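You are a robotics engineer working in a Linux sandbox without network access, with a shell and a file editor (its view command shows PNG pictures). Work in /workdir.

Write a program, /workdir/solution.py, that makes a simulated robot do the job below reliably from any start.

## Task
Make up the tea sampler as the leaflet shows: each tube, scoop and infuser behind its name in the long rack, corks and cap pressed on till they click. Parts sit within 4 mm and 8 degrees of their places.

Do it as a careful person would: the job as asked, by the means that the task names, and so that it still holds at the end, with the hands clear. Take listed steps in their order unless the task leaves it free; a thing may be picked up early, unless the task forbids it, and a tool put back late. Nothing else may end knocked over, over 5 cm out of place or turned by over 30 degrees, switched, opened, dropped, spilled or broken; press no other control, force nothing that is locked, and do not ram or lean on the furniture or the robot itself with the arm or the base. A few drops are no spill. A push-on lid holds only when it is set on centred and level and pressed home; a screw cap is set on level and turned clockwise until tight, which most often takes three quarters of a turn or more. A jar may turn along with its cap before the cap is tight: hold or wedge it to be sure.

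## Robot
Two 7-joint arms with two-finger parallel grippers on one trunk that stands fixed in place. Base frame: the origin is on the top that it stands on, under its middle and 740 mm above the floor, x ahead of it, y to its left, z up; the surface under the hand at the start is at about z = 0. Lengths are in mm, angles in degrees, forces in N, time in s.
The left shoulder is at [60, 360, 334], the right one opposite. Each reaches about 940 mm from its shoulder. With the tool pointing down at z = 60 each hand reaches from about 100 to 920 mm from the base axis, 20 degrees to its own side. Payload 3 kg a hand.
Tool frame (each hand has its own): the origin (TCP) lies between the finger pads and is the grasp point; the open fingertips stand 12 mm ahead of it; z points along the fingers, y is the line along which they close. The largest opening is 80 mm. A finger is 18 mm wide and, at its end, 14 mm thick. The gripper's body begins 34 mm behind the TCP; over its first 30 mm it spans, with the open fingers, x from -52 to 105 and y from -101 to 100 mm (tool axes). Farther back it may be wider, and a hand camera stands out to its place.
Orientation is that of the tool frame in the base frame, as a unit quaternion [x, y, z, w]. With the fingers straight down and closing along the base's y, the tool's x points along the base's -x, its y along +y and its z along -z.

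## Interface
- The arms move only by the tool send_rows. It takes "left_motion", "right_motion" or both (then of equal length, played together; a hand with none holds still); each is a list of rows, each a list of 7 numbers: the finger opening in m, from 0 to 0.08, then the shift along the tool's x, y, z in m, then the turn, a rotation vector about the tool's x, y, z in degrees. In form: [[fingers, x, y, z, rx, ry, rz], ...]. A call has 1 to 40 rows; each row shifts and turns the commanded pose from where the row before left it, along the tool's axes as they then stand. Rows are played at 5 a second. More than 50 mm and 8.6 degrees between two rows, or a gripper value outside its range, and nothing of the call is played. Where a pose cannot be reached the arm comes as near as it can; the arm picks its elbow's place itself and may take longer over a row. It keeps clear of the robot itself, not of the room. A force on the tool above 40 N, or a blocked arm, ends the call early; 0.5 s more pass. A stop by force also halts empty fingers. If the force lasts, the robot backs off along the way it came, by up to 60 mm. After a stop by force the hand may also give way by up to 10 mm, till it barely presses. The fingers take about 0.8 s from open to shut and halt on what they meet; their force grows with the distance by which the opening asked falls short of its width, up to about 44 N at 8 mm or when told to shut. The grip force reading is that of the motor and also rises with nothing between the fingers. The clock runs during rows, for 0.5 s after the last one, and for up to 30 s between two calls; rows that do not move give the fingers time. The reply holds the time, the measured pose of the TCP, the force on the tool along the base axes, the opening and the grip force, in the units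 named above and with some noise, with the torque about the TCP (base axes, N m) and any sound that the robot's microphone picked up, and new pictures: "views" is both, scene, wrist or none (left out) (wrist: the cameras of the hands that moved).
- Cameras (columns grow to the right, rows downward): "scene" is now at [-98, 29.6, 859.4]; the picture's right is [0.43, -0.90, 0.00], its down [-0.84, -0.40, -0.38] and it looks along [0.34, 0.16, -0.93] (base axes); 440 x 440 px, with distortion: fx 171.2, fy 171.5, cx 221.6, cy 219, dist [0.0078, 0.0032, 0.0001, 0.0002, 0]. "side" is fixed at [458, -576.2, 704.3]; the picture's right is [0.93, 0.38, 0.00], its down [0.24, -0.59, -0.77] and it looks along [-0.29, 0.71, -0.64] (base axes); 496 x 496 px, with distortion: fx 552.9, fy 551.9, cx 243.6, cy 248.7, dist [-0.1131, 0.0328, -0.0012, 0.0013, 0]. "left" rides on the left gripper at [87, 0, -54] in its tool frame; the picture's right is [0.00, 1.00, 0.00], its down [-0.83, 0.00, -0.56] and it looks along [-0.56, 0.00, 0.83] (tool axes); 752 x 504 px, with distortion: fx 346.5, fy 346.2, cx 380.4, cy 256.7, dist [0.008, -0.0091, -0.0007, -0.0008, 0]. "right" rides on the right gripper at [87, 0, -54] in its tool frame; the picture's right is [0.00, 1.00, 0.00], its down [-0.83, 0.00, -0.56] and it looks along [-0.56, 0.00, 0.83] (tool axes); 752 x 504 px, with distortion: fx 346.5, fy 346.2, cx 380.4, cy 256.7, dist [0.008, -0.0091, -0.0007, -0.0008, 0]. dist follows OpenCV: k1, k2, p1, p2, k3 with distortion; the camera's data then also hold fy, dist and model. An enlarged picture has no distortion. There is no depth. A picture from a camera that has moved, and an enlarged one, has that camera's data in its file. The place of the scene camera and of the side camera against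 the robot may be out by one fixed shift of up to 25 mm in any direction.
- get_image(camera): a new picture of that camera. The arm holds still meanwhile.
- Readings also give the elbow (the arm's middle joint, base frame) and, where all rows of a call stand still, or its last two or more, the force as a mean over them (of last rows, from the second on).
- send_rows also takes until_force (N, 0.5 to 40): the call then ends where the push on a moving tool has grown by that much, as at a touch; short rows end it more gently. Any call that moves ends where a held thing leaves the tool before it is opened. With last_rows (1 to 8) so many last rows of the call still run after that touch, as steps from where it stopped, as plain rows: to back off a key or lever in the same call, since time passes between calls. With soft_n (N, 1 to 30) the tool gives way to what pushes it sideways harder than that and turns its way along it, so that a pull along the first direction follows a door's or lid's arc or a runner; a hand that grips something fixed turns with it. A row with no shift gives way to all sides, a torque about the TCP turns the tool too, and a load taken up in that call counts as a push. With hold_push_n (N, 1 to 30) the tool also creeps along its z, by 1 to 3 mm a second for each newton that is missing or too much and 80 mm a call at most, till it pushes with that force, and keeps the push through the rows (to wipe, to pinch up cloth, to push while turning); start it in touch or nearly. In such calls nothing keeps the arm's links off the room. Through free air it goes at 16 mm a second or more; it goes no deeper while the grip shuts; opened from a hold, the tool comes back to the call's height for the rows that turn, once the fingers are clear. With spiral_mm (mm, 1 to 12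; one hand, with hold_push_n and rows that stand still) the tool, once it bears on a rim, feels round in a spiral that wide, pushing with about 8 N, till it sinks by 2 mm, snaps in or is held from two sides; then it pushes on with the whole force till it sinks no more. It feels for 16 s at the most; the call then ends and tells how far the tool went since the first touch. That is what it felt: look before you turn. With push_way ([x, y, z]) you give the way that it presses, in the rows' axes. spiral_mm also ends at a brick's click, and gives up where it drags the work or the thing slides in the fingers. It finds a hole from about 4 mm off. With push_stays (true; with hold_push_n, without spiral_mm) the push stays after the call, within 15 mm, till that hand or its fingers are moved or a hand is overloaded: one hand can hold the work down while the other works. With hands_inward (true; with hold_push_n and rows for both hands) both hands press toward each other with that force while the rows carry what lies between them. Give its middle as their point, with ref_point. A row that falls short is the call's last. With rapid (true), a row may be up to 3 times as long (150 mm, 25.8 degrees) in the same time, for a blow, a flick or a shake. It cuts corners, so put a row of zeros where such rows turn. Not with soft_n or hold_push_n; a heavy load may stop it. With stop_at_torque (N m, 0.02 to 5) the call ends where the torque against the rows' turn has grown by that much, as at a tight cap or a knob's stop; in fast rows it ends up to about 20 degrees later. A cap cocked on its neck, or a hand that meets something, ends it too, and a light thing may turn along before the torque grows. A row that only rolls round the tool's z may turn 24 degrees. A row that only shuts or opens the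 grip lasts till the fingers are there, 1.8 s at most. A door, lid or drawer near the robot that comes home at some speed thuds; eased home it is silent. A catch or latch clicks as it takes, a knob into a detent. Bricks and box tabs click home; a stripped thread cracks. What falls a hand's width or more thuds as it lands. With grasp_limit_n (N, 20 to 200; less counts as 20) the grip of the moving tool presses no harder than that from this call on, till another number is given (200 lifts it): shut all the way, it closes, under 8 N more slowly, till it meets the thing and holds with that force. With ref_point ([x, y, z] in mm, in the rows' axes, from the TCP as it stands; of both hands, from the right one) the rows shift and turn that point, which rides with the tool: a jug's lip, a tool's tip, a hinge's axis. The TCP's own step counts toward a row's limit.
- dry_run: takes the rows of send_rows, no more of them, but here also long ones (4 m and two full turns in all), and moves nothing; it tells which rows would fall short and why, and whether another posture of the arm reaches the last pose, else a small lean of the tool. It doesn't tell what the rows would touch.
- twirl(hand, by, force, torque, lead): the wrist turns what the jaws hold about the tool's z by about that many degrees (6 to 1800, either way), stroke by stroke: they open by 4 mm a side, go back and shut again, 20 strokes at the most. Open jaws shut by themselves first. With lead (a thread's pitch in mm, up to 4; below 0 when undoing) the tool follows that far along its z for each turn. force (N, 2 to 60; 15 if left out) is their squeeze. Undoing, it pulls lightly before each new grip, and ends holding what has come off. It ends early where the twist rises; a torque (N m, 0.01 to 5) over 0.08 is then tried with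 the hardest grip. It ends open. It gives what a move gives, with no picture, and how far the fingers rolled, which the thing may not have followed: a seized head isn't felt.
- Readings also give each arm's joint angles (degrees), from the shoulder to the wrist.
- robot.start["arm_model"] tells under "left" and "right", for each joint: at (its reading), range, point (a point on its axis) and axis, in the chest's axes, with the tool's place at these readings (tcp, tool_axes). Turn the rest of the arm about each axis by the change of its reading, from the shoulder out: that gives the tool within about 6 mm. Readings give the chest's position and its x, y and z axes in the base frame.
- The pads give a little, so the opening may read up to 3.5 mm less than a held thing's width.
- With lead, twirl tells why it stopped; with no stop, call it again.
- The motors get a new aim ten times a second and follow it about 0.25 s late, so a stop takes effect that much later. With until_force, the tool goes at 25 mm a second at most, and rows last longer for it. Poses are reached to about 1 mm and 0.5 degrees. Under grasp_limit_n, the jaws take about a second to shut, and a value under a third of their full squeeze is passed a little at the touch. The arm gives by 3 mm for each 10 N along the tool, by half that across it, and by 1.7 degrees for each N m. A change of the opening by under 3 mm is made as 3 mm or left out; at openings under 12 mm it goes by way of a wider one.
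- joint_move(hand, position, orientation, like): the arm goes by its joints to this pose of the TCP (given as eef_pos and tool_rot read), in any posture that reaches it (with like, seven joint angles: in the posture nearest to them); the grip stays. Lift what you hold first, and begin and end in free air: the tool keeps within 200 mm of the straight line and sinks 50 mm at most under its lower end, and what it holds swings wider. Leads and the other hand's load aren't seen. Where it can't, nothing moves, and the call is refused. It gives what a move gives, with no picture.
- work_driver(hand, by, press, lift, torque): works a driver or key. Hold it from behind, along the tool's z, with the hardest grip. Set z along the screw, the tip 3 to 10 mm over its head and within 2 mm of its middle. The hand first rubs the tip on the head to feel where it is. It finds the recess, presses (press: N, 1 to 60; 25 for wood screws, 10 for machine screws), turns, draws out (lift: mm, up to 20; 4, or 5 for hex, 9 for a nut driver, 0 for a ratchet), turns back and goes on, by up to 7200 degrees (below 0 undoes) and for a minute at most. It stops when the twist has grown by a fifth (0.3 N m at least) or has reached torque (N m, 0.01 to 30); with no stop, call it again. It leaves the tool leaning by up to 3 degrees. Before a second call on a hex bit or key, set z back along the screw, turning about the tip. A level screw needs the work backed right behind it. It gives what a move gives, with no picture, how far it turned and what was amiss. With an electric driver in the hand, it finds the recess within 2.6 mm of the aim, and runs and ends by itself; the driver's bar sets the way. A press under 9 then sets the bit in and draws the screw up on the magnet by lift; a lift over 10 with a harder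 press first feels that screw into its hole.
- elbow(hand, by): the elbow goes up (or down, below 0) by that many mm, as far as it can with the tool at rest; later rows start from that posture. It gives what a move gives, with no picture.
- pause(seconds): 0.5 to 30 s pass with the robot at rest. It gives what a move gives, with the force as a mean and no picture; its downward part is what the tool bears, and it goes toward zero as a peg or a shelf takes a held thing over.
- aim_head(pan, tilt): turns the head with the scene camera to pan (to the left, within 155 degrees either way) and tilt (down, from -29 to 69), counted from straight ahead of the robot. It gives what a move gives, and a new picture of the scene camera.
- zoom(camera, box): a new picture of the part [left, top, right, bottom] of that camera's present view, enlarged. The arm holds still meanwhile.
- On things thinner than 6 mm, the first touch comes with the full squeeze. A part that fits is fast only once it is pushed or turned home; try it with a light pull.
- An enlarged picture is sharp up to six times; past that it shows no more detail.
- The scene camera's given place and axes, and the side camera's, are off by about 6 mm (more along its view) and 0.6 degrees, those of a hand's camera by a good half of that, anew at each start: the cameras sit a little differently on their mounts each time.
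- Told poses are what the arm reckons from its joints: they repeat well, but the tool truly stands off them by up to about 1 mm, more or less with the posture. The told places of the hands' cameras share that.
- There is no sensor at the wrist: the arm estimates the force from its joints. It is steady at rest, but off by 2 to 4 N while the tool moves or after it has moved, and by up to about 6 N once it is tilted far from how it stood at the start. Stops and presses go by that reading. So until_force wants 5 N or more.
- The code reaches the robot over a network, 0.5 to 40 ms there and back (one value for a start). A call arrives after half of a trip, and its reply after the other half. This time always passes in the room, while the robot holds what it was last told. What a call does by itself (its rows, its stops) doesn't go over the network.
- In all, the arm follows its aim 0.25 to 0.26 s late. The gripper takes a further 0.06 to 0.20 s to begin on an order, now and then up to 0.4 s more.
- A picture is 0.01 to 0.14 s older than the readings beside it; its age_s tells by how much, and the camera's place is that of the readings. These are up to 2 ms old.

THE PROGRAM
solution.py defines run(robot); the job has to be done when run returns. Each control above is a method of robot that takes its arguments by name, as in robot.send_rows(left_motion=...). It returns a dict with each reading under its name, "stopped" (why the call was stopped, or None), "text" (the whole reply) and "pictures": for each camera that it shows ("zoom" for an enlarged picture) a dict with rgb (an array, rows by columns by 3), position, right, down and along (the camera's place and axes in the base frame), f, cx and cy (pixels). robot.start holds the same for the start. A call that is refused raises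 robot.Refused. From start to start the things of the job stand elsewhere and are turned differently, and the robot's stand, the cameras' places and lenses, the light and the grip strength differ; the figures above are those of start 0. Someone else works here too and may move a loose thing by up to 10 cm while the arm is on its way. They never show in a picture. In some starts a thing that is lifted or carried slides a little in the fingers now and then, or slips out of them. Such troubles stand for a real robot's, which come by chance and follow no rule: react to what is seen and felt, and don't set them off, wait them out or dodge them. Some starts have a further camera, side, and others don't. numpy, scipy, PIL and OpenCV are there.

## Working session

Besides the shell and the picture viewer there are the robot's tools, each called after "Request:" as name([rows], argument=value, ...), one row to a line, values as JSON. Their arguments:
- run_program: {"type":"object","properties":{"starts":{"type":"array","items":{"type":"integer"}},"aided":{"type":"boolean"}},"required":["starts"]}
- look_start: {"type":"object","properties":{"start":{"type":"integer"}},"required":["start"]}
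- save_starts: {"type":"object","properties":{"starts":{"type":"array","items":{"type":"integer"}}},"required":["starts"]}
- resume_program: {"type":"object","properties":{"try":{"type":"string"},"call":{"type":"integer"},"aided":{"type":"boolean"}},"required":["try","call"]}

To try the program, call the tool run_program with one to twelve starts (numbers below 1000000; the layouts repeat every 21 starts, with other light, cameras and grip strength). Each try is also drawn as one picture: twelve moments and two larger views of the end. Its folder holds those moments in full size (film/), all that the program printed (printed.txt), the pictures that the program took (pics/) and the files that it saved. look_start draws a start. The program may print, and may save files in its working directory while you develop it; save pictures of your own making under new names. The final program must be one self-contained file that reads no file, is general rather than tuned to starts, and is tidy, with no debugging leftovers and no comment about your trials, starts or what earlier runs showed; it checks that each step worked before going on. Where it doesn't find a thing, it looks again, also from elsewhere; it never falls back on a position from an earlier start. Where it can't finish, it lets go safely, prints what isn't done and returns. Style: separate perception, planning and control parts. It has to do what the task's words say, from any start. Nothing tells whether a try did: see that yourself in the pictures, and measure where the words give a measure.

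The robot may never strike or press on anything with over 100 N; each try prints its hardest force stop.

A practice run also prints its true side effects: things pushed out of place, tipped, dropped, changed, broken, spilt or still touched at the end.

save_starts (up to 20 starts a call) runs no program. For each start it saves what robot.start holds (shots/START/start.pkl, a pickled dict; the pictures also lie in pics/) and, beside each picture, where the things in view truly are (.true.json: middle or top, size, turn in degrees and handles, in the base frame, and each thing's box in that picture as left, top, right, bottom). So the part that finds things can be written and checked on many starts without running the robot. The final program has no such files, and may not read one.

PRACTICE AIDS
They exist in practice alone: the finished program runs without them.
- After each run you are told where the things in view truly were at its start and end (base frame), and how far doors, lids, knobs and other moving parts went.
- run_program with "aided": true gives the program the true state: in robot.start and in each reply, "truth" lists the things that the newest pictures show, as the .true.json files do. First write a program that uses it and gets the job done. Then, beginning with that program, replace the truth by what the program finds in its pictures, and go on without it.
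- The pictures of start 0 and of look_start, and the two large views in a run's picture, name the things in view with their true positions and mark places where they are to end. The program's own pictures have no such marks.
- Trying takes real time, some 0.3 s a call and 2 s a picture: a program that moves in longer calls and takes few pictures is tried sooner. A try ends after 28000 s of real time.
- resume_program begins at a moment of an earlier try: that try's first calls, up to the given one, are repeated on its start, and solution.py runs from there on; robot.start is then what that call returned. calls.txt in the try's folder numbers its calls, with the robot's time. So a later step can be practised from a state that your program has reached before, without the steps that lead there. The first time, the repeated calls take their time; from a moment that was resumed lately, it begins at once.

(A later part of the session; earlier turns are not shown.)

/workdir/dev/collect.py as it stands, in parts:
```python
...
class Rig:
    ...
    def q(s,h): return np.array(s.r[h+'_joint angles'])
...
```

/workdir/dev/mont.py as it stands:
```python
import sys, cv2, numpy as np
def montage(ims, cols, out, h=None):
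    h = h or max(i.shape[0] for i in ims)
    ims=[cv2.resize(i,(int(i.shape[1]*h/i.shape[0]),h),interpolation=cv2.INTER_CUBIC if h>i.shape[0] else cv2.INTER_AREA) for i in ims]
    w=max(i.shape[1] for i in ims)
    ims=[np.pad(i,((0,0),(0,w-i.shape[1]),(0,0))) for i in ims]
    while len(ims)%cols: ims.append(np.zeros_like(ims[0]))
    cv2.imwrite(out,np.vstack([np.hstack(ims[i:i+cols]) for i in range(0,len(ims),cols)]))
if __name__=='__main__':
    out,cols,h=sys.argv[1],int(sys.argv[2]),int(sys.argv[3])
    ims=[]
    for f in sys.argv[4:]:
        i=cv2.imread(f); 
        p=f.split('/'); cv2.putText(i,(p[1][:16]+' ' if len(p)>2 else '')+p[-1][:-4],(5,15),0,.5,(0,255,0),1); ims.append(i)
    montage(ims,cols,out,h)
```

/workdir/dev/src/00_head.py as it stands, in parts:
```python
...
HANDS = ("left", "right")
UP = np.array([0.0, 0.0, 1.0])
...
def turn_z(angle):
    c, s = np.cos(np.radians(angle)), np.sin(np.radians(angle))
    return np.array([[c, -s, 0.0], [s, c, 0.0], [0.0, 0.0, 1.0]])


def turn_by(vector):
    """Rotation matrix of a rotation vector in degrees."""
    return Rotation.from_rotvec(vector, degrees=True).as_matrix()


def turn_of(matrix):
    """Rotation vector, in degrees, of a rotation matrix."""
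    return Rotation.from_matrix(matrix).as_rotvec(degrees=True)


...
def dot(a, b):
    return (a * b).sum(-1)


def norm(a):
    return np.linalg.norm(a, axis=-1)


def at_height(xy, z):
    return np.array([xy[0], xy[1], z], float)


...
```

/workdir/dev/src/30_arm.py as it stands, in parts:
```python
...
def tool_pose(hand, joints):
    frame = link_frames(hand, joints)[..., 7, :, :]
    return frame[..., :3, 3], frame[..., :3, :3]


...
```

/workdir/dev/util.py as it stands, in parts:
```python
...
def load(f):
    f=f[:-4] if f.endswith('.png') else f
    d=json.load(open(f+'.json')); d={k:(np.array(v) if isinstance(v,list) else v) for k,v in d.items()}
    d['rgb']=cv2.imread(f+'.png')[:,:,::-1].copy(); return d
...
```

Request:
run_program(starts=[0,1,3,4,7,8,11,19], aided=true)

```text
start 0: the program ran to its end; ended at 55 s after 39 calls; force stops 0; side effects: none; picture: runs/006_start0/film.png
truly, at the start (base frame, mm): sampler rack middle [203.0, 181.0, 21.0], turned -93.0 degrees; mint tube middle [233.0, -157.0, 56.0], turned -113.0 degrees; rose tube middle [176.0, 466.0, 56.0], turned -82.0 degrees; chamomile tube middle [302.0, -213.0, 56.0], turned -89.0 degrees; lavender tube middle [184.0, 581.0, 56.0], turned -108.0 degrees; marigold tube middle [234.0, -215.0, 56.0], turned -65.0 degrees; cornflower tube middle [252.0, 577.0, 56.0], turned -84.0 degrees; rosehip tube middle [180.0, 524.0, 56.0], turned -97.0 degrees; cinnamon tube middle [231.0, -99.0, 56.0], turned -104.0 degrees; tea scoop middle [248.0, 519.0, 60.0], turned -94.0 degrees; stick infuser middle [301.0, -156.0, 56.0], turned -88.0 degrees; cork stopper middle [16.0, 224.0, 14.0], turned 165.0 degrees; cork stopper middle [389.0, 484.0, 14.0], turned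 -12.0 degrees; cork stopper middle [356.0, 62.0, 14.0], turned 12.0 degrees; cork stopper middle [96.0, 231.0, 14.0], turned 128.0 degrees; cork stopper middle [75.0, 62.0, 14.0], turned -3.0 degrees
truly, at the end (base frame, mm): sampler rack middle [203.0, 181.0, 21.0], turned -93.0 degrees; mint tube middle [233.0, -157.0, 56.0], turned -113.0 degrees; rose tube middle [176.0, 466.0, 56.0], turned -82.0 degrees; chamomile tube middle [302.0, -213.0, 56.0], turned -89.0 degrees; lavender tube middle [184.0, 581.0, 56.0], turned -108.0 degrees; marigold tube middle [234.0, -215.0, 56.0], turned -65.0 degrees; cornflower tube middle [252.0, 577.0, 56.0], turned -84.0 degrees; rosehip tube middle [180.0, 524.0, 56.0], turned -97.0 degrees; cinnamon tube middle [231.0, -99.0, 56.0], turned -104.0 degrees; tea scoop middle [248.0, 519.0, 60.0], turned -94.0 degrees; stick infuser middle [301.0, -156.0, 56.0], turned -88.0 degrees; cork stopper middle [16.0, 224.0, 14.0], turned 165.0 degrees; cork stopper middle [389.0, 484.0, 14.0], turned -12.0 degrees; cork stopper middle [356.0, 62.0, 14.0], turned 12.0 degrees; cork stopper middle [96.0, 231.0, 14.0], turned 128.0 degrees; cork stopper middle [75.0, 62.0, 14.0], turned -3.0 degrees
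   REFUSED joint_move it found no way there; nothing moved
no route
real 93 cpu 6

start 1: the program ran to its end; ended at 62 s after 48 calls; force stops 0; side effects: none; picture: runs/006_start1/film.png
truly, at the start (base frame, mm): sampler rack middle [266.0, 0.0, 21.0], turned -90.0 degrees; mint tube middle [314.0, -340.0, 56.0], turned -103.0 degrees; rose tube middle [309.0, 265.0, 56.0], turned -89.0 degrees; chamomile tube middle [392.0, -382.0, 56.0], turned -79.0 degrees; lavender tube middle [330.0, 379.0, 56.0], turned -115.0 degrees; marigold tube middle [326.0, -397.0, 56.0], turned -55.0 degrees; cornflower tube middle [397.0, 367.0, 56.0], turned -91.0 degrees; rosehip tube middle [320.0, 322.0, 56.0], turned -104.0 degrees; cinnamon tube middle [302.0, -283.0, 56.0], turned -94.0 degrees; tea scoop middle [387.0, 310.0, 60.0], turned -101.0 degrees; stick infuser middle [380.0, -326.0, 56.0], turned -78.0 degrees; cork stopper middle [227.0, 302.0, 14.0], turned -173.0 degrees; cork stopper middle [467.0, 384.0, 14.0], turned 87.0 degrees; cork stopper middle [394.0, 151.0, 14.0], turned -130.0 degrees; cork stopper middle [80.0, 136.0, 14.0], turned 129.0 degrees; cork stopper middle [146.0, 147.0, 14.0], turned 110.0 degrees
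truly, at the end (base frame, mm): sampler rack middle [266.0, 0.0, 21.0], turned -90.0 degrees; mint tube middle [314.0, -340.0, 56.0], turned -103.0 degrees; rose tube middle [309.0, 265.0, 56.0], turned -89.0 degrees; chamomile tube middle [392.0, -382.0, 56.0], turned -79.0 degrees; lavender tube middle [330.0, 379.0, 56.0], turned -115.0 degrees; marigold tube middle [326.0, -397.0, 56.0], turned -55.0 degrees; cornflower tube middle [397.0, 367.0, 56.0], turned -91.0 degrees; rosehip tube middle [320.0, 322.0, 56.0], turned -104.0 degrees; cinnamon tube middle [302.0, -283.0, 56.0], turned -94.0 degrees; tea scoop middle [387.0, 310.0, 60.0], turned -101.0 degrees; stick infuser middle [380.0, -326.0, 56.0], turned -78.0 degrees; cork stopper middle [227.0, 302.0, 14.0], turned -173.0 degrees; cork stopper middle [467.0, 384.0, 14.0], turned 87.0 degrees; cork stopper middle [394.0, 151.0, 14.0], turned -130.0 degrees; cork stopper middle [80.0, 136.0, 14.0], turned 129.0 degrees; cork stopper middle [146.0, 147.0, 14.0], turned 110.0 degrees
real 99 cpu 1

start 3: the program ran to its end; ended at 37 s after 27 calls; force stops 0; side effects: none; picture: runs/006_start3/film.png
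truly, at the start (base frame, mm): sampler rack middle [260.0, 320.0, 21.0], turned -90.0 degrees; mint tube middle [280.0, -14.0, 56.0], turned -115.0 degrees; rose tube middle [164.0, 587.0, 56.0], turned -68.0 degrees; chamomile tube middle [348.0, -72.0, 56.0], turned -91.0 degrees; lavender tube middle [143.0, 701.0, 56.0], turned -94.0 degrees; marigold tube middle [280.0, -72.0, 56.0], turned -67.0 degrees; cornflower tube middle [210.0, 713.0, 56.0], turned -70.0 degrees; rosehip tube middle [154.0, 644.0, 56.0], turned -83.0 degrees; cinnamon tube middle [280.0, 44.0, 56.0], turned -106.0 degrees; tea scoop middle [221.0, 656.0, 60.0], turned -80.0 degrees; stick infuser middle [348.0, -14.0, 56.0], turned -90.0 degrees; cork stopper middle [529.0, 556.0, 14.0], turned 165.0 degrees; cork stopper middle [380.0, 111.0, 14.0], turned 141.0 degrees; cork stopper middle [421.0, 190.0, 14.0], turned 129.0 degrees; cork stopper middle [417.0, 521.0, 14.0], turned 150.0 degrees; cork stopper middle [88.0, 79.0, 14.0], turned 91.0 degrees
truly, at the end (base frame, mm): sampler rack middle [260.0, 320.0, 21.0], turned -90.0 degrees; mint tube middle [280.0, -14.0, 56.0], turned -115.0 degrees; rose tube middle [164.0, 587.0, 56.0], turned -68.0 degrees; chamomile tube middle [348.0, -72.0, 56.0], turned -91.0 degrees; lavender tube middle [143.0, 701.0, 56.0], turned -94.0 degrees; marigold tube middle [280.0, -72.0, 56.0], turned -67.0 degrees; cornflower tube middle [210.0, 713.0, 56.0], turned -70.0 degrees; rosehip tube middle [154.0, 644.0, 56.0], turned -83.0 degrees; cinnamon tube middle [280.0, 44.0, 56.0], turned -106.0 degrees; tea scoop middle [221.0, 656.0, 60.0], turned -80.0 degrees; stick infuser middle [348.0, -14.0, 56.0], turned -90.0 degrees; cork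 stopper middle [529.0, 556.0, 14.0], turned 165.0 degrees; cork stopper middle [380.0, 111.0, 14.0], turned 141.0 degrees; cork stopper middle [421.0, 190.0, 14.0], turned 129.0 degrees; cork stopper middle [417.0, 521.0, 14.0], turned 150.0 degrees; cork stopper middle [88.0, 79.0, 14.0], turned 91.0 degrees
no route
real 67 cpu 8

start 4: the program ran to its end; ended at 69 s after 45 calls; force stops 0; side effects: none; picture: runs/006_start4/film.png
truly, at the start (base frame, mm): sampler rack middle [277.0, 242.0, 21.0], turned -86.0 degrees; mint tube middle [267.0, -60.0, 56.0], turned -112.0 degrees; rose tube middle [294.0, 512.0, 56.0], turned -55.0 degrees; chamomile tube middle [338.0, -114.0, 56.0], turned -88.0 degrees; lavender tube middle [248.0, 618.0, 56.0], turned -81.0 degrees; marigold tube middle [270.0, -118.0, 56.0], turned -64.0 degrees; cornflower tube middle [311.0, 645.0, 56.0], turned -57.0 degrees; rosehip tube middle [271.0, 565.0, 56.0], turned -70.0 degrees; cinnamon tube middle [264.0, -2.0, 56.0], turned -103.0 degrees; tea scoop middle [334.0, 592.0, 60.0], turned -67.0 degrees; stick infuser middle [335.0, -56.0, 56.0], turned -87.0 degrees; cork stopper middle [169.0, 93.0, 14.0], turned 120.0 degrees; cork stopper middle [404.0, 277.0, 14.0], turned -22.0 degrees; cork stopper middle [88.0, 223.0, 14.0], turned 176.0 degrees; cork stopper middle [402.0, 17.0, 14.0], turned -39.0 degrees; cork stopper middle [375.0, 159.0, 14.0], turned 149.0 degrees
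truly, at the end (base frame, mm): sampler rack middle [277.0, 242.0, 21.0], turned -86.0 degrees; mint tube middle [267.0, -60.0, 56.0], turned -112.0 degrees; rose tube middle [294.0, 512.0, 56.0], turned -55.0 degrees; chamomile tube middle [338.0, -114.0, 56.0], turned -88.0 degrees; lavender tube middle [248.0, 618.0, 56.0], turned -81.0 degrees; marigold tube middle [270.0, -118.0, 56.0], turned -64.0 degrees; cornflower tube middle [311.0, 645.0, 56.0], turned -57.0 degrees; rosehip tube middle [271.0, 565.0, 56.0], turned -70.0 degrees; cinnamon tube middle [264.0, -2.0, 56.0], turned -103.0 degrees; tea scoop middle [334.0, 592.0, 60.0], turned -67.0 degrees; stick infuser middle [335.0, -56.0, 56.0], turned -87.0 degrees; cork stopper middle [169.0, 93.0, 14.0], turned 120.0 degrees; cork stopper middle [404.0, 277.0, 14.0], turned -22.0 degrees; cork stopper middle [88.0, 223.0, 14.0], turned 176.0 degrees; cork stopper middle [402.0, 17.0, 14.0], turned -39.0 degrees; cork stopper middle [375.0, 159.0, 14.0], turned 149.0 degrees
no route
real 110 cpu 8

start 7: the program ran to its end; ended at 63 s after 48 calls; force stops 0; side effects: none; picture: runs/006_start7/film.png
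truly, at the start (base frame, mm): sampler rack middle [228.0, -20.0, 21.0], turned -83.0 degrees; mint tube middle [263.0, -346.0, 56.0], turned -124.0 degrees; rose tube middle [246.0, 235.0, 56.0], turned -90.0 degrees; chamomile tube middle [322.0, -413.0, 56.0], turned -100.0 degrees; lavender tube middle [271.0, 349.0, 56.0], turned -116.0 degrees; marigold tube middle [254.0, -403.0, 56.0], turned -76.0 degrees; cornflower tube middle [337.0, 334.0, 56.0], turned -92.0 degrees; rosehip tube middle [258.0, 292.0, 56.0], turned -105.0 degrees; cinnamon tube middle [272.0, -288.0, 56.0], turned -115.0 degrees; tea scoop middle [325.0, 278.0, 60.0], turned -102.0 degrees; stick infuser middle [330.0, -356.0, 56.0], turned -99.0 degrees; cork stopper middle [331.0, -35.0, 14.0], turned 81.0 degrees; cork stopper middle [455.0, -86.0, 14.0], turned 157.0 degrees; cork stopper middle [352.0, 147.0, 14.0], turned 90.0 degrees; cork stopper middle [419.0, -261.0, 14.0], turned 91.0 degrees; cork stopper middle [85.0, -125.0, 14.0], turned -17.0 degrees
truly, at the end (base frame, mm): sampler rack middle [228.0, -20.0, 21.0], turned -83.0 degrees; mint tube middle [263.0, -346.0, 56.0], turned -124.0 degrees; rose tube middle [246.0, 235.0, 56.0], turned -90.0 degrees; chamomile tube middle [322.0, -413.0, 56.0], turned -100.0 degrees; lavender tube middle [271.0, 349.0, 56.0], turned -116.0 degrees; marigold tube middle [254.0, -403.0, 56.0], turned -76.0 degrees; cornflower tube middle [337.0, 334.0, 56.0], turned -92.0 degrees; rosehip tube middle [258.0, 292.0, 56.0], turned -105.0 degrees; cinnamon tube middle [272.0, -288.0, 56.0], turned -115.0 degrees; tea scoop middle [325.0, 278.0, 60.0], turned -102.0 degrees; stick infuser middle [330.0, -356.0, 56.0], turned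 -99.0 degrees; cork stopper middle [331.0, -35.0, 14.0], turned 81.0 degrees; cork stopper middle [455.0, -86.0, 14.0], turned 157.0 degrees; cork stopper middle [352.0, 147.0, 14.0], turned 90.0 degrees; cork stopper middle [419.0, -261.0, 14.0], turned 91.0 degrees; cork stopper middle [85.0, -125.0, 14.0], turned -17.0 degrees
real 93 cpu 1

start 8: the program ran to its end; ended at 63 s after 48 calls; force stops 0; side effects: none; picture: runs/006_start8/film.png
truly, at the start (base frame, mm): sampler rack middle [259.0, 20.0, 21.0], turned 88.0 degrees; mint tube middle [256.0, -312.0, 56.0], turned -116.0 degrees; rose tube middle [264.0, 320.0, 56.0], turned -77.0 degrees; chamomile tube middle [323.0, -372.0, 56.0], turned -92.0 degrees; lavender tube middle [262.0, 436.0, 56.0], turned -103.0 degrees; marigold tube middle [255.0, -370.0, 56.0], turned -68.0 degrees; cornflower tube middle [330.0, 438.0, 56.0], turned -79.0 degrees; rosehip tube middle [263.0, 378.0, 56.0], turned -92.0 degrees; cinnamon tube middle [257.0, -254.0, 56.0], turned -107.0 degrees; tea scoop middle [331.0, 380.0, 60.0], turned -89.0 degrees; stick infuser middle [324.0, -314.0, 56.0], turned -91.0 degrees; cork stopper middle [404.0, 152.0, 14.0], turned 34.0 degrees; cork stopper middle [208.0, 256.0, 14.0], turned -107.0 degrees; cork stopper middle [133.0, -106.0, 14.0], turned -91.0 degrees; cork stopper middle [369.0, 61.0, 14.0], turned 162.0 degrees; cork stopper middle [162.0, 55.0, 14.0], turned 18.0 degrees
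truly, at the end (base frame, mm): sampler rack middle [259.0, 20.0, 21.0], turned 88.0 degrees; mint tube middle [256.0, -312.0, 56.0], turned -116.0 degrees; rose tube middle [264.0, 320.0, 56.0], turned -77.0 degrees; chamomile tube middle [323.0, -372.0, 56.0], turned -92.0 degrees; lavender tube middle [262.0, 436.0, 56.0], turned -103.0 degrees; marigold tube middle [255.0, -370.0, 56.0], turned -68.0 degrees; cornflower tube middle [330.0, 438.0, 56.0], turned -79.0 degrees; rosehip tube middle [263.0, 378.0, 56.0], turned -92.0 degrees; cinnamon tube middle [257.0, -254.0, 56.0], turned -107.0 degrees; tea scoop middle [331.0, 380.0, 60.0], turned -89.0 degrees; stick infuser middle [324.0, -314.0, 56.0], turned -91.0 degrees; cork stopper middle [404.0, 152.0, 14.0], turned 34.0 degrees; cork stopper middle [208.0, 256.0, 14.0], turned -107.0 degrees; cork stopper middle [133.0, -106.0, 14.0], turned -91.0 degrees; cork stopper middle [369.0, 61.0, 14.0], turned 162.0 degrees; cork stopper middle [162.0, 55.0, 14.0], turned 18.0 degrees
real 93 cpu 1

start 11: the program ran to its end; ended at 31 s after 24 calls; force stops 0; side effects: none; picture: runs/006_start11/film.png
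truly, at the start (base frame, mm): sampler rack middle [246.0, 319.0, 21.0], turned -93.0 degrees; mint tube middle [294.0, 7.0, 56.0], turned -116.0 degrees; rose tube middle [241.0, 610.0, 56.0], turned -80.0 degrees; chamomile tube middle [361.0, -52.0, 56.0], turned -92.0 degrees; lavender tube middle [245.0, 726.0, 56.0], turned -106.0 degrees; marigold tube middle [293.0, -51.0, 56.0], turned -68.0 degrees; cornflower tube middle [313.0, 724.0, 56.0], turned -82.0 degrees; rosehip tube middle [243.0, 668.0, 56.0], turned -95.0 degrees; cinnamon tube middle [295.0, 65.0, 56.0], turned -107.0 degrees; tea scoop middle [311.0, 666.0, 60.0], turned -92.0 degrees; stick infuser middle [362.0, 6.0, 56.0], turned -91.0 degrees; cork stopper middle [356.0, 532.0, 14.0], turned 32.0 degrees; cork stopper middle [361.0, 300.0, 14.0], turned -22.0 degrees; cork stopper middle [433.0, 401.0, 14.0], turned 69.0 degrees; cork stopper middle [492.0, 10.0, 14.0], turned 178.0 degrees; cork stopper middle [444.0, 491.0, 14.0], turned -50.0 degrees
truly, at the end (base frame, mm): sampler rack middle [246.0, 319.0, 21.0], turned -93.0 degrees; mint tube middle [294.0, 7.0, 56.0], turned -116.0 degrees; rose tube middle [241.0, 610.0, 56.0], turned -80.0 degrees; chamomile tube middle [361.0, -52.0, 56.0], turned -92.0 degrees; lavender tube middle [245.0, 726.0, 56.0], turned -106.0 degrees; marigold tube middle [293.0, -51.0, 56.0], turned -68.0 degrees; cornflower tube middle [313.0, 724.0, 56.0], turned -82.0 degrees; rosehip tube middle [243.0, 668.0, 56.0], turned -95.0 degrees; cinnamon tube middle [295.0, 65.0, 56.0], turned -107.0 degrees; tea scoop middle [311.0, 666.0, 60.0], turned -92.0 degrees; stick infuser middle [362.0, 6.0, 56.0], turned -91.0 degrees; cork stopper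 middle [356.0, 532.0, 14.0], turned 32.0 degrees; cork stopper middle [361.0, 300.0, 14.0], turned -22.0 degrees; cork stopper middle [433.0, 401.0, 14.0], turned 69.0 degrees; cork stopper middle [492.0, 10.0, 14.0], turned 178.0 degrees; cork stopper middle [444.0, 491.0, 14.0], turned -50.0 degrees
no route
real 56 cpu 8

start 19: the program ran to its end; ended at 61 s after 48 calls; force stops 0; side effects: none; picture: runs/006_start19/film.png
truly, at the start (base frame, mm): sampler rack middle [261.0, -32.0, 21.0], turned 82.0 degrees; mint tube middle [298.0, -391.0, 56.0], turned -96.0 degrees; rose tube middle [298.0, 250.0, 56.0], turned -91.0 degrees; chamomile tube middle [381.0, -423.0, 56.0], turned -72.0 degrees; lavender tube middle [325.0, 363.0, 56.0], turned -117.0 degrees; marigold tube middle [317.0, -445.0, 56.0], turned -48.0 degrees; cornflower tube middle [392.0, 347.0, 56.0], turned -93.0 degrees; rosehip tube middle [312.0, 306.0, 56.0], turned -106.0 degrees; cinnamon tube middle [278.0, -336.0, 56.0], turned -87.0 degrees; tea scoop middle [378.0, 290.0, 60.0], turned -103.0 degrees; stick infuser middle [362.0, -368.0, 56.0], turned -71.0 degrees; cork stopper middle [207.0, 356.0, 14.0], turned -25.0 degrees; cork stopper middle [45.0, 80.0, 14.0], turned 113.0 degrees; cork stopper middle [209.0, 262.0, 14.0], turned -9.0 degrees; cork stopper middle [396.0, 13.0, 14.0], turned 101.0 degrees; cork stopper middle [448.0, -222.0, 14.0], turned -24.0 degrees
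truly, at the end (base frame, mm): sampler rack middle [261.0, -32.0, 21.0], turned 82.0 degrees; mint tube middle [298.0, -391.0, 56.0], turned -96.0 degrees; rose tube middle [298.0, 250.0, 56.0], turned -91.0 degrees; chamomile tube middle [381.0, -423.0, 56.0], turned -72.0 degrees; lavender tube middle [325.0, 363.0, 56.0], turned -117.0 degrees; marigold tube middle [317.0, -445.0, 56.0], turned -48.0 degrees; cornflower tube middle [392.0, 347.0, 56.0], turned -93.0 degrees; rosehip tube middle [312.0, 306.0, 56.0], turned -106.0 degrees; cinnamon tube middle [278.0, -336.0, 56.0], turned -87.0 degrees; tea scoop middle [378.0, 290.0, 60.0], turned -103.0 degrees; stick infuser middle [362.0, -368.0, 56.0], turned -71.0 degrees; cork stopper middle [207.0, 356.0, 14.0], turned -25.0 degrees; cork stopper middle [45.0, 80.0, 14.0], turned 113.0 degrees; cork stopper middle [209.0, 262.0, 14.0], turned -9.0 degrees; cork stopper middle [396.0, 13.0, 14.0], turned 101.0 degrees; cork stopper middle [448.0, -222.0, 14.0], turned -24.0 degrees
real 94 cpu 1
```

```bash
cd /workdir; cat > dev/data.py <<'E'
import pickle, glob, os, json, cv2, numpy as np
def shots(run):
    """yield (index, tag, camera, picture dict, last readings)"""
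    log=pickle.load(open(run+'/log.pkl','rb'))
    files=sorted(glob.glob(run+'/pics/*.png')); byn={}
    metas=[(f,json.load(open(f[:-4]+'.json'))) for f in files]
    last=None; k=0; out=[]
    for i,(n,a,r,t) in enumerate(log):
        if 'left_eef_pos' in r: last=r
        for cam,p in r['pics'].items():
            for j,(f,m) in enumerate(metas):
                if f.endswith('_'+cam+'.png') and np.allclose(m['position'],p['position']) and m.get('age_s')==p.get('age_s') and m['f']==p['f'] and m['cx']==p['cx']:
                    metas.pop(j); pic=dict(p); pic['file']=f
                    out.append((i,t,a.get('camera',cam),pic,last)); break
    return out
def withrgb(p):
    p=dict(p); p['rgb']=cv2.imread(p['file'])[:,:,::-1].copy(); return p
def truth(run):
    log=pickle.load(open(run+'/log.pkl','rb')); return log[0][2].get('truth')
def src(*names):
    return ''.join(open(f).read() for f in sorted(glob.glob('/workdir/dev/src/*.py')) if not names or any(os.path.basename(f).startswith(n) for n in names))
E
cat > /tmp/a.py <<'E'
import sys; sys.path.insert(0,'dev')
from data import *; exec(src('00','30'))
np.set_printoptions(precision=2,suppress=True,linewidth=170)
for run in ['runs/006_start1']:
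  for i,t,c,p,r in shots(run):
    if c in HANDS:
        R=Rotation.from_quat(r[c+'_tool_rot']).as_matrix(); C=np.stack([p['right'],p['down'],p['along']],1)
        fp,fR=tool_pose(c,r[c+'_joint angles'])
        print(i,c,R.T@(p['position']-r[c+'_eef_pos']),turn_of(R.T@C@np.array([[0,1,0],[-.826,0,-.563],[-.563,0,.826]])),'| fk',R.T@(fp-r[c+'_eef_pos']),turn_of(R.T@fR),p['age_s'])
E
python3 /tmp/a.py
```

```text
0 right [ 85.9  -0.7 -53.6] [0.   0.03 0.03] | fk [0.15 0.17 0.32] [0.05 0.06 0.01] 0.035
0 left [ 87.09   0.57 -53.27] [-0.02  0.01  0.07] | fk [-0.01  0.32 -0.27] [ 0.   -0.05  0.03] 0.024
9 left [ 86.8    0.64 -53.25] [ 0.04 -0.03 -0.07] | fk [0.05 0.1  0.06] [-0.05 -0.05 -0.11] 0.043
11 left [ 87.06   0.47 -53.38] [ 0.06  0.   -0.02] | fk [ 0.13 -0.04 -0.21] [ 0.01 -0.02 -0.04] 0.041
13 left [ 87.26   0.39 -53.27] [0.02 0.03 0.02] | fk [ 0.29 -0.35  0.31] [-0.02  0.08  0.02] 0.042
15 left [ 86.67  -0.54 -53.05] [-0.08  0.09 -0.05] | fk [-0.41 -0.15 -0.28] [ 0.03 -0.01 -0.01] 0.045
17 left [ 87.4    0.21 -53.4 ] [-0.07  0.    0.06] | fk [ 0.13 -0.04  0.1 ] [-0.04  0.01 -0.01] 0.037
19 left [ 87.01   0.2  -53.53] [-0.01  0.02  0.03] | fk [-0.06 -0.25  0.03] [-0.02 -0.03  0.06] 0.046
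21 left [ 86.59   0.78 -53.71] [-0.02  0.11  0.1 ] | fk [0.98 0.05 0.24] [-0.07  0.07  0.13] 0.023
23 left [ 86.24   0.2  -53.54] [-0.05  0.03  0.04] | fk [-0.32 -0.58 -0.19] [-0.07 -0.07 -0.11] 0.048
25 left [ 85.99  -0.68 -53.88] [-0.    0.18 -0.  ] | fk [-0.27  0.28 -0.16] [-0.02  0.08  0.01] 0.043
30 right [ 85.88  -0.8  -53.94] [-0.1   0.04  0.09] | fk [0.03 0.2  0.06] [-0.1  -0.    0.04] 0.044
32 right [ 86.09  -0.72 -53.58] [ 0.01  0.02 -0.01] | fk [0.18 0.24 0.06] [ 0.04  0.02 -0.11] 0.033
34 right [ 85.96  -0.84 -53.47] [ 0.03 -0.05  0.13] | fk [ 0.15 -0.01  0.09] [0.02 0.03 0.12] 0.054
36 right [ 87.11  -0.85 -53.14] [-0.01  0.1  -0.04] | fk [-0.05 -0.15 -0.46] [-0.05 -0.02 -0.04] 0.051
38 right [ 86.36  -1.21 -53.72] [ 0.01  0.02 -0.07] | fk [-0.17  0.17 -0.07] [-0.01 -0.07 -0.14] 0.042
40 right [ 85.91  -0.81 -53.16] [-0.04 -0.07 -0.01] | fk [-0.47  0.07 -0.24] [-0.11 -0.13  0.03] 0.051
42 right [ 85.55   0.01 -53.93] [ 0.03  0.05 -0.02] | fk [ 0.09 -0.3   0.51] [0.14 0.1  0.02] 0.028
44 right [ 86.01   0.7  -53.92] [-0.04 -0.02 -0.07] | fk [-0.43  0.41 -0.3 ] [-0.01 -0.03  0.03] 0.033
46 right [ 86.93   0.41 -53.42] [-0.02  0.17 -0.02] | fk [ 0.47 -0.13 -0.24] [0.06 0.08 0.05] 0.051
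```

```bash
cd /workdir; cat > dev/src/10_view.py <<'E'
# ======================================================================== perception: pictures and outlines

class View:
    """A picture with its camera. `mount` (shift and turn in the camera's axes) corrects the told camera pose."""

    def __init__(self, picture, mount=np.zeros(6)):
        self.rgb = picture["rgb"].astype(np.float32)
        self.told_position = np.array(picture["position"], float)
        axes = np.stack([picture["right"], picture["down"], picture["along"]], 1)
        self.told_axes = Rotation.from_matrix(axes).as_matrix()
        self.focal = np.array([picture["f"], picture.get("fy", picture["f"])], float)
        self.centre = np.array([picture["cx"], picture["cy"]], float)
        self.dist = np.array(picture.get("dist", np.zeros(5)), float)
        self.size = np.array(self.rgb.shape[1::-1])
        self.grey = self.rgb.mean(2)
        self.set_mount(mount)

    def set_mount(self, mount):
        self.position = self.told_position + self.told_axes @ mount[:3]
        self.axes = self.told_axes @ turn_by(mount[3:])

    def project(self, points):
        """Pixels of points; those behind the camera or far outside its field land far off the picture."""
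        local = (points - self.position) @ self.axes
        depth = np.maximum(local[..., 2], 1e-3)
        x, y = np.clip(local[..., 0] / depth, -2, 2), np.clip(local[..., 1] / depth, -2, 2)
        k1, k2, p1, p2, k3 = self.dist
        r2 = x * x + y * y
        held = np.minimum(r2, 3.0)
        gain = 1 + held * (k1 + held * (k2 + held * k3))
        bent = np.stack([x * gain + 2 * p1 * x * y + p2 * (r2 + 2 * x * x),
                         y * gain + p1 * (r2 + 2 * y * y) + 2 * p2 * x * y], -1)
        return bent * self.focal + self.centre

    def shows(self, pixels, border=2.0):
        return ((pixels >= border) & (pixels <= self.size - 1 - border)).all(-1)

    def scale(self, point):
        """Pixels to a mm at this point."""
        return self.focal[0] / max((point - self.position) @ self.axes[:, 2], 1.0)

    def colours(self, points):
        return sample(self.rgb, self.project(points))


def sample(image, pixels):
    flat = pixels.reshape(-1, 2).astype(np.float32)
    padded = np.pad(flat, ((0, -len(flat) % 256), (0, 0))).reshape(-1, 256, 2)
    values = cv2.remap(image, padded, None, cv2.INTER_LINEAR, borderMode=cv2.BORDER_REPLICATE)
    return values.reshape((-1,) + image.shape[2:])[:len(flat)].reshape(pixels.shape[:-1] + image.shape[2:])


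def ring(radius, z, count=36):
    angle = np.linspace(0, 2 * np.pi, count, endpoint=False)
    return np.stack([radius * np.cos(angle), radius * np.sin(angle), np.full(count, float(z))], 1)


@dataclass
class Outline:
    """Points on a thing's edges, each with the edge's direction and the way from its darker to its lighter side."""
    points: np.ndarray
    along: np.ndarray
    lighter: np.ndarray

    @staticmethod
    def circle(centre, radius, count=36, dark_inside=True):
        out = ring(1.0, 0, count)
        return Outline(centre + radius * out, np.cross(UP, out), out if dark_inside else -out)

    @staticmethod
    def line(a, b, lighter, count):
        a, b = np.array(a, float), np.array(b, float)
        return Outline(np.linspace(a, b, count), np.tile((b - a) / norm(b - a), (count, 1)),
                       np.tile(np.array(lighter, float), (count, 1)))

    @staticmethod
    def join(outlines):
        return Outline(*(np.concatenate([getattr(o, name) for o in outlines]) for name in ("points", "along", "lighter")))

    def where(self, keep):
        return Outline(self.points[keep], self.along[keep], self.lighter[keep])

    def placed(self, position, axes):
        return Outline(self.points @ axes.T + position, self.along @ axes.T, self.lighter @ axes.T)


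def find_edges(view, outline, reach, image=None):
    """For each outline point the nearest strong edge across it: pixel, unit normal and step in brightness."""
    pixels = view.project(outline.points)
    along = view.project(outline.points + 0.1 * outline.along) - pixels
    along /= np.maximum(norm(along), 1e-9)[:, None]
    normal = along[:, ::-1] * [1, -1]
    normal *= np.sign(dot(normal, view.project(outline.points + 0.1 * outline.lighter) - pixels))[:, None]
    offsets = np.arange(-np.ceil(reach) - 3, np.ceil(reach) + 3.1, 0.5)
    spots = pixels[:, None, None] + offsets[:, None, None] * normal[:, None, None] \
        + np.array([-1.0, 0, 1])[:, None] * along[:, None, None]
    profile = sample(view.grey if image is None else image, spots).mean(2)
    slope = 5 * ndimage.gaussian_filter1d(profile, 2.0, axis=1, order=1)
    peak = (slope >= np.roll(slope, 1, 1)) & (slope > np.roll(slope, -1, 1)) & (np.abs(offsets) <= reach)
    best = (np.where(peak, slope, 0) * np.exp(-0.5 * (offsets / reach) ** 2)).argmax(1).clip(1, len(offsets) - 2)
    rows = np.arange(len(best))
    before, top, after = slope[rows, best - 1], slope[rows, best], slope[rows, best + 1]
    shift = offsets[best] + 0.25 * (after - before) / np.maximum(2 * top - before - after, 1e-6)
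    found = peak[rows, best] & view.shows(pixels, 4)
    return pixels + np.where(found, shift, 0)[:, None] * normal, normal, np.where(found, top, 0).clip(0)


E
cat > dev/calib_dev.py <<'E'
import sys; sys.path.insert(0,'dev')
from data import *; exec(src('00','10','30'))
np.set_printoptions(precision=2,suppress=True,linewidth=190)
NOM=np.array([[0,1,0],[-.5629,0,.8265],[0,0,0]]); NOM=np.array([[0,1,0],[-.8265,0,-.5629],[-.5629,0,.8265]]).T
HX=[-163,-126,-90,-54,-18,18,54,90,126,163]; HR=[6.6]+[13.6]*8+[9.6]
def rack_outline(g):
    hx=[-g[0]]+list(np.arange(-3.5,4)*36)+[g[1]]; hr=[g[2]]+[g[3]]*8+[g[4]]
    return Outline.join([Outline.circle(np.array([x,0,42.]),r,24) for x,r in zip(hx,hr)])
def run_one(run,mode,verbose=False):
    T=[t for t in truth(run) if 'rack' in t['name']][0]
    res={}
    for hand in HANDS:
        V=[]
        for i,t,c,p,r in shots(run):
            if c==hand and t in('calib',):
                p=withrgb(p)
                if mode=='tcp':
                    R=np.stack([p['right'],p['down'],p['along']],1)@NOM.T
                    p['position']=np.array(r[c+'_eef_pos'])+R@[87,0,-53.6]
                V.append(View(p))
        if len(V)<5: continue
        x=np.r_[np.zeros(6),T['centre'][:2],T['yaw'],163,163,6.6,13.6,9.6,0]
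        def pts(x): return rack_outline(x[9:14]).placed(at_height(x[6:8],x[14]),turn_z(x[8]))
        for reach in (12,6,3,2):
            for v in V: v.set_mount(x[:6])
            E=[find_edges(v,pts(x),reach) for v in V]
            def f(x):
                o=pts(x).points; out=[]
                for v,(e,n,s) in zip(V,E):
                    v.set_mount(x[:6]); out.append(dot(v.project(o)-e,n)*(s>4))
                return np.concatenate(out+[[x[14]*0.01]])
            s=least_squares(f,x,loss='cauchy',f_scale=reach/5); x=s.x
        # per-view leftover shift
        left=[]
        for v,(e,n,st) in zip(V,E):
            v.set_mount(x[:6]); o=pts(x).points
            d=least_squares(lambda d:dot(v.project(o+d)-e,n)*(st>4),np.zeros(3),loss='cauchy',f_scale=.4); left.append(d.x)
        print(run[-8:],hand,mode,len(V),'mount',x[:6],'rack',x[6:9]-[*T['centre'][:2],T['yaw']],'geo',x[9:],'med',np.median(abs(s.fun)).round(2),'left',np.std(left,0))
        res[hand]=x
    return res
if __name__=='__main__':
    out={}
    for run in sorted(glob.glob('runs/006_start*')):
        for mode in ('cam','tcp'): out[run,mode]=run_one(run,mode)
    pickle.dump(out,open('/tmp/calib.pkl','wb'))
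E
time python3 dev/calib_dev.py
```

```text
6_start0 right cam 6 mount [ 0.08  2.81  8.18 -0.35 -0.05  0.25] rack [-0.93  0.2  -0.25] geo [162.91 163.07   6.52  13.45   9.55  -0.17] med 0.13 left [0.09 0.07 0.27]
6_start0 right tcp 6 mount [-0.65  3.3   8.07 -0.34  0.07 -0.03] rack [-0.17 -0.42  0.04] geo [162.94 163.07   6.53  13.46   9.55   0.41] med 0.15 left [0.11 0.11 0.2 ]
6_start1 left cam 7 mount [ 0.72 -0.01 -9.04 -0.26 -0.51  0.4 ] rack [ 0.9   1.9  -1.04] geo [163.09 162.87   6.21  13.15   9.12   2.05] med 0.18 left [0.18 0.21 0.41]
6_start1 right cam 7 mount [ 0.7   1.16  7.16  0.07 -0.03 -0.24] rack [ 1.2  -0.46 -0.3 ] geo [162.98 162.96   6.36  13.33   9.41   0.07] med 0.14 left [0.09 0.04 0.19]
6_start1 left tcp 7 mount [ 0.3   0.02 -8.24 -0.27 -0.44  0.26] rack [ 1.3   1.39 -0.88] geo [163.06 162.84   6.24  13.15   9.12   1.65] med 0.21 left [0.17 0.2  0.34]
6_start1 right tcp 7 mount [ 0.56  0.72  7.99 -0.05 -0.02 -0.28] rack [ 0.44  0.27 -0.26] geo [162.93 162.97   6.33  13.33   9.42  -0.29] med 0.17 left [0.1  0.12 0.12]
_start19 left cam 7 mount [ 2.36  1.25 -3.59 -0.19 -0.13 -0.38] rack [-2.15 -0.94  0.55] geo [163.05 163.01   6.4   13.38   9.42  -2.04] med 0.24 left [0.16 0.15 0.44]
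_start19 right cam 7 mount [ 3.2   1.73  3.54 -0.11 -0.    0.24] rack [ 0.08  0.33 -0.41] geo [162.91 162.91   6.52  13.46   9.44  -0.6 ] med 0.23 left [0.13 0.14 0.29]
_start19 left tcp 7 mount [ 3.56  1.9  -3.74 -0.15 -0.37  0.22] rack [-1.16 -0.41 -0.1 ] geo [163.05 163.     6.42  13.39   9.43  -1.23] med 0.2 left [0.12 0.09 0.33]
_start19 right tcp 7 mount [ 3.54  1.85  4.42 -0.09 -0.07  0.37] rack [-0.79 -0.18 -0.56] geo [162.91 162.88   6.51  13.45   9.45  -1.  ] med 0.23 left [0.15 0.22 0.3 ]
6_start4 right cam 5 mount [ 0.6   2.27  0.41  0.09  0.22 -0.9 ] rack [ 0.52 -0.65  1.31] geo [163.11 162.85   6.44  13.32   9.28   1.05] med 0.18 left [0.07 0.13 0.12]
6_start4 right tcp 5 mount [ 1.52  1.62  1.93 -0.02  0.01 -0.36] rack [-0.53 -0.35  0.74] geo [163.02 162.89   6.43  13.32   9.33   0.06] med 0.16 left [0.05 0.1  0.16]
6_start7 left cam 7 mount [ 0.59 -0.3  -5.28 -0.66  0.22 -0.51] rack [-1.24  1.86  1.08] geo [162.97 162.81   6.49  13.43   9.39   1.05] med 0.28 left [0.18 0.54 0.25]
6_start7 right cam 7 mount [ 0.49 -3.42  7.22 -0.46  0.15 -0.34] rack [-0.65 -0.3   0.8 ] geo [162.94 162.9    6.45  13.39   9.42  -0.98] med 0.19 left [0.22 0.1  0.19]
6_start7 left tcp 7 mount [ 1.28  0.04 -4.97 -0.66  0.1  -0.29] rack [-1.43  1.22  0.85] geo [162.96 162.79   6.51  13.43   9.38   1.33] med 0.27 left [0.25 0.44 0.22]
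6_start7 right tcp 7 mount [ 0.14 -2.31  7.36 -0.3   0.23 -0.53] rack [-0.2  0.5  1. ] geo [163.02 162.89   6.44  13.38   9.43  -0.67] med 0.15 left [0.13 0.12 0.11]
6_start8 left cam 7 mount [ 0.36 -1.09  6.08 -0.25  0.1   0.04] rack [-0.23  0.62 -0.09] geo [162.93 163.05   6.5   13.49   9.56  -0.34] med 0.16 left [0.14 0.13 0.28]
6_start8 right cam 7 mount [ 1.47  0.2   5.01  0.02  0.15 -0.52] rack [ 1.61 -0.15  0.35] geo [162.94 162.95   6.33  13.27   9.3   -1.34] med 0.17 left [0.24 0.19 0.17]
6_start8 left tcp 7 mount [-0.62 -0.76  6.03 -0.23  0.29 -0.32] rack [0.4 0.3 0.3] geo [162.88 163.06   6.49  13.48   9.55   0.17] med 0.17 left [0.09 0.17 0.16]
6_start8 right tcp 7 mount [ 1.67 -0.    5.46 -0.07  0.1  -0.49] rack [0.45 0.02 0.31] geo [162.95 162.87   6.34  13.27   9.31  -1.18] med 0.18 left [0.23 0.15 0.21]
real	0m8.673s
user	0m15.657s
sys	0m0.160s
```

```bash
cd /workdir; cat > dev/finger_dev.py <<'E'
import sys; sys.path.insert(0,'dev')
from data import *; exec(src('00','10','30'))
from mont import montage
np.set_printoptions(precision=2,suppress=True,linewidth=190)
NOM=np.array([[0,1,0],[-.8265,0,-.5629],[-.5629,0,.8265]]).T
C=pickle.load(open('/tmp/calib.pkl','rb'))
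def toolview(p,m):
    p=dict(p); p.update(position=np.array([87,0,-53.6]),right=NOM[:,0],down=NOM[:,1],along=NOM[:,2]); return View(p,m)
cams=[]
for (run,mode),res in C.items():
    if mode!='tcp': continue
    for h,x in res.items():
        cams.append((run,h,x[:6],[withrgb(p) for i,t,c,p,r in shots(run) if c==h]))
if __name__=='__main__':
  ims=[]
  for run,h,m,P in cams:
    ys=np.arange(-62,62,1/8); zs=np.arange(-20,20,1/8); G=np.stack(np.broadcast_arrays(9.,ys[None],zs[:,None]),-1)
    im=np.median([toolview(p,m).colours(G) for p in P],0); ims.append(im)
  im=np.clip(np.mean(ims,0)*1.4,0,255).astype(np.uint8)[:,:,::-1].copy()
  im=cv2.resize(im,None,fx=1.6,fy=1.6); ov=im.copy()
  for y in range(-60,61,5): cv2.line(ov,(int((y+62)*12.8),0),(int((y+62)*12.8),999),(255,255,0)); cv2.putText(im,str(y),(int((y+62)*12.8),10),0,.4,(0,0,255))
  for z in range(-20,20,5): cv2.line(ov,(0,int((z+20)*12.8)),(1999,int((z+20)*12.8)),(255,255,0)); cv2.putText(im,str(z),(780,int((z+20)*12.8)),0,.4,(0,0,255))
  cv2.imwrite('v/a.png',cv2.addWeighted(im,.7,ov,.3,0))
E
python3 dev/finger_dev.py
```

```text
(no output)
```

View /workdir/v/a.png

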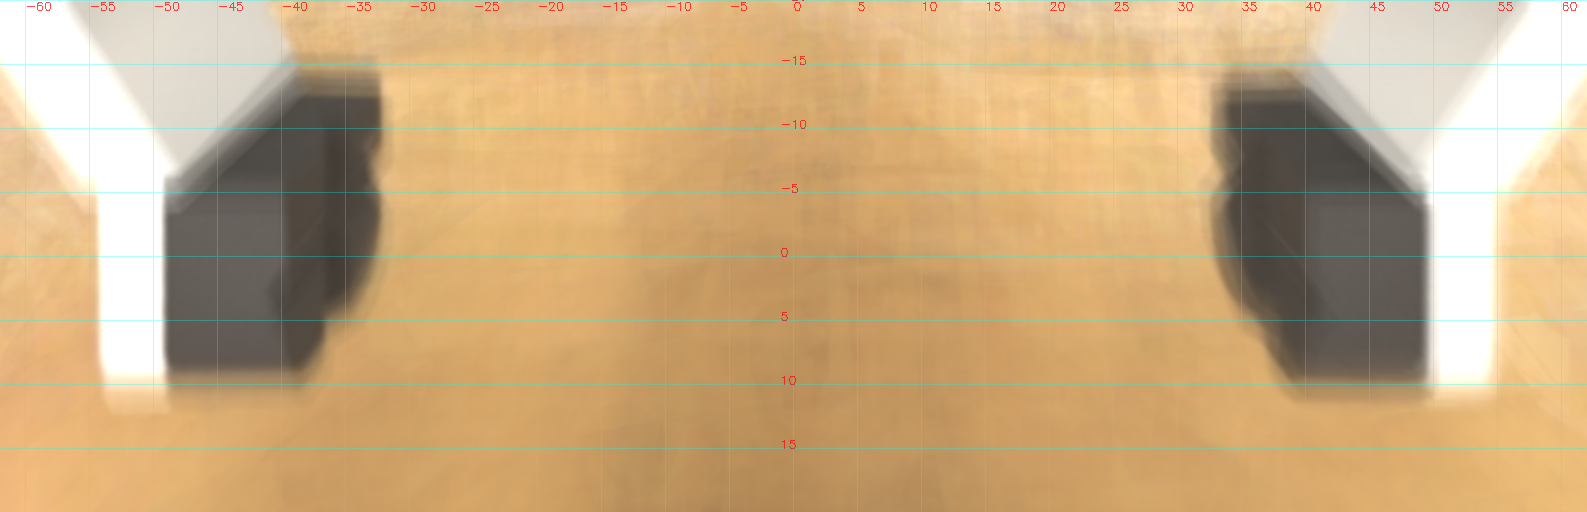

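```bash
cd /workdir; cat > dev/joint_dev.py <<'E'
from finger_dev import *
def pads(g):
    a,c,d,e,k=g; L=[]
    for s in (-1,1):
        L+=[Outline.line([9,s*a,-2.5],[9,s*a,8],[0,s,0],12),Outline.line([7,s*48.6,c],[-7,s*48.6,c],[0,s,0],12),
            Outline.line([9,s*41.5,d],[9,s*47.5,d],[0,0,1],6),Outline.line([-9,s*41.5,e],[-9,s*46,e],[0,0,-1],4),Outline.line([-9,s*k,-3.5],[-9,s*k,-1],[0,-s,0],3)]
    return Outline.join(L)
def rack(g):
    hx=[-163]+list(np.arange(-3.5,4)*36)+[163]; hr=[6.5+g]+[13.5+g]*8+[9.5+g]
    return Outline.join([Outline.circle(np.array([x,0,42.]),r,16) for x,r in zip(hx,hr)])
D=[]
for run,h,m,P in cams:
    V=[]
    for i,t,c,p,r in shots(run):
        if c==h and t in('calib','survey'):
            p=withrgb(p); R=np.stack([p['right'],p['down'],p['along']],1)@NOM.T
            p['position']=np.array(r[c+'_eef_pos'])+R@[87,0,-53.6]; V.append(View(p))
    p=dict(P[0]); p['rgb']=np.median([q['rgb'] for q in P],0)
    D.append(dict(run=run,h=h,V=V,F=toolview(p,m),x=np.r_[C[run,'tcp'][h][:9],0,np.zeros(3*len(V))]))
g=np.array([49.3,-5,10.5,-5,40.])
def res(d,x,g):
    d['F'].set_mount(x[:6]); e,n,s=d['EF']; out=[dot(d['F'].project(pads(g).points)-e,n)*(s>6)]
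    o=rack(x[9]).placed(at_height(x[6:8],0),turn_z(x[8])).points
    for k,(v,(e,n,s)) in enumerate(zip(d['V'],d['E'])):
        v.set_mount(x[:6]); out.append(dot(v.project(o+x[10+3*k:13+3*k])-e,n)*(s>4)*.5)
    return np.concatenate(out+[x[10:]*1.0])
for it,reach in enumerate((7,4,3,2,2,2)):
    Js=[];rs=[]
    for d in D:
        x=d['x']; d['F'].set_mount(x[:6]); d['EF']=find_edges(d['F'],pads(g),reach)
        for v in d['V']: v.set_mount(x[:6])
        d['E']=[find_edges(v,rack(x[9]).placed(at_height(x[6:8],0),turn_z(x[8])),reach) for v in d['V']]
        z=np.r_[g,x]; r=res(d,x,g); J=np.stack([(res(d,(z+1e-3*e)[5:],(z+1e-3*e)[:5])-r)/1e-3 for e in np.eye(len(z))],1)
        w=1/np.sqrt(1+(r/(reach/4))**2); w[-len(x)+10:]=1; Js.append(J*w[:,None]); rs.append(r*w)
    N=5+sum(len(d['x']) for d in D); H=np.zeros((N,N)); b=np.zeros(N); o=5; idx=[]
    for J,r,d in zip(Js,rs,D):
        i=np.r_[0:5,o:o+len(d['x'])]; o+=len(d['x']); H[np.ix_(i,i)]+=J.T@J; b[i]-=J.T@r; idx.append(i[5:])
    s=np.linalg.solve(H+1e-6*np.eye(N),b); g=g+s[:5]
    for d,i in zip(D,idx): d['x']=d['x']+s[i]
    print(g)
for d in D:
    T=[t for t in truth(d['run']) if 'rack' in t['name']][0]; x=d['x']; r=res(d,x,g)
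    print(d['run'][-7:],d['h'],x[:6],x[6:9]-[*T['centre'][:2],T['yaw']],x[9].round(2),'view sd',x[10:].reshape(-1,3).std(0),'pad',np.median(abs(r[:74])).round(2),np.abs(r[:74]).max().round(1))
E
cd dev; cd ..; PYTHONPATH=dev python3 dev/joint_dev.py
```

```text
Traceback (most recent call last):
  File "/workdir/dev/joint_dev.py", line 1, in <module>
    from finger_dev import *
  File "/workdir/dev/finger_dev.py", line 2, in <module>
    from data import *; exec(src('00','10','30'))
    ^^^^^^^^^^^^^^^^^^
  File "/workdir/dev/data.py", line 1, in <module>
    import pickle, glob, os, json, cv2, numpy as np
ModuleNotFoundError: No module named 'cv2'
```

```bash
cd /workdir; python3 dev/joint_dev.py
```

```text
[49.45 -5.33  9.68 -5.18 40.27]
[49.5  -5.31  9.74 -5.14 40.29]
[49.5  -5.31  9.73 -5.14 40.29]
[49.49 -5.31  9.72 -5.15 40.28]
[49.49 -5.31  9.71 -5.15 40.28]
[49.49 -5.31  9.71 -5.15 40.28]
_start0 right [-0.55  2.51  8.39 -0.44  0.07 -0.09] [-0.16 -0.39  0.11] -0.05 view sd [0.19 0.13 0.16] pad 0.1 0.5
_start1 left [-0.83 -0.89 -6.98 -0.32 -0.27 -0.18] [ 1.11  1.14 -0.41] -0.36 view sd [0.2  0.29 0.33] pad 0.15 0.5
_start1 right [ 0.86  0.93  7.69 -0.   -0.08 -0.04] [ 0.47  0.28 -0.52] -0.18 view sd [0.22 0.13 0.1 ] pad 0.11 0.4
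start19 left [ 2.91  2.05 -4.75 -0.18 -0.23  0.  ] [-1.11 -0.32  0.16] -0.12 view sd [0.16 0.25 0.32] pad 0.1 0.5
start19 right [ 1.62  3.35  3.29  0.14  0.29 -0.18] [-0.65 -0.25  0.08] -0.05 view sd [0.3  0.29 0.18] pad 0.1 0.4
_start4 right [ 2.48  1.42  1.82 -0.04 -0.22  0.01] [-0.59 -0.25  0.34] -0.2 view sd [0.2  0.33 0.24] pad 0.09 0.3
_start7 left [ 1.    0.27 -3.32 -0.53  0.15  0.14] [-1.4   0.7   0.37] -0.09 view sd [0.39 0.59 0.34] pad 0.1 0.6
_start7 right [ 1.09 -1.46  6.44 -0.17  0.01  0.05] [-0.19  0.39  0.38] -0.12 view sd [0.2  0.23 0.07] pad 0.15 0.6
_start8 left [-0.48 -1.14  6.24 -0.28  0.24 -0.05] [0.42 0.18 0.02] -0.03 view sd [0.17 0.24 0.13] pad 0.1 0.6
_start8 right [ 1.79  1.39  4.2   0.14  0.06 -0.2 ] [ 0.49 -0.05 -0.02] -0.25 view sd [0.29 0.28 0.1 ] pad 0.08 0.6
```

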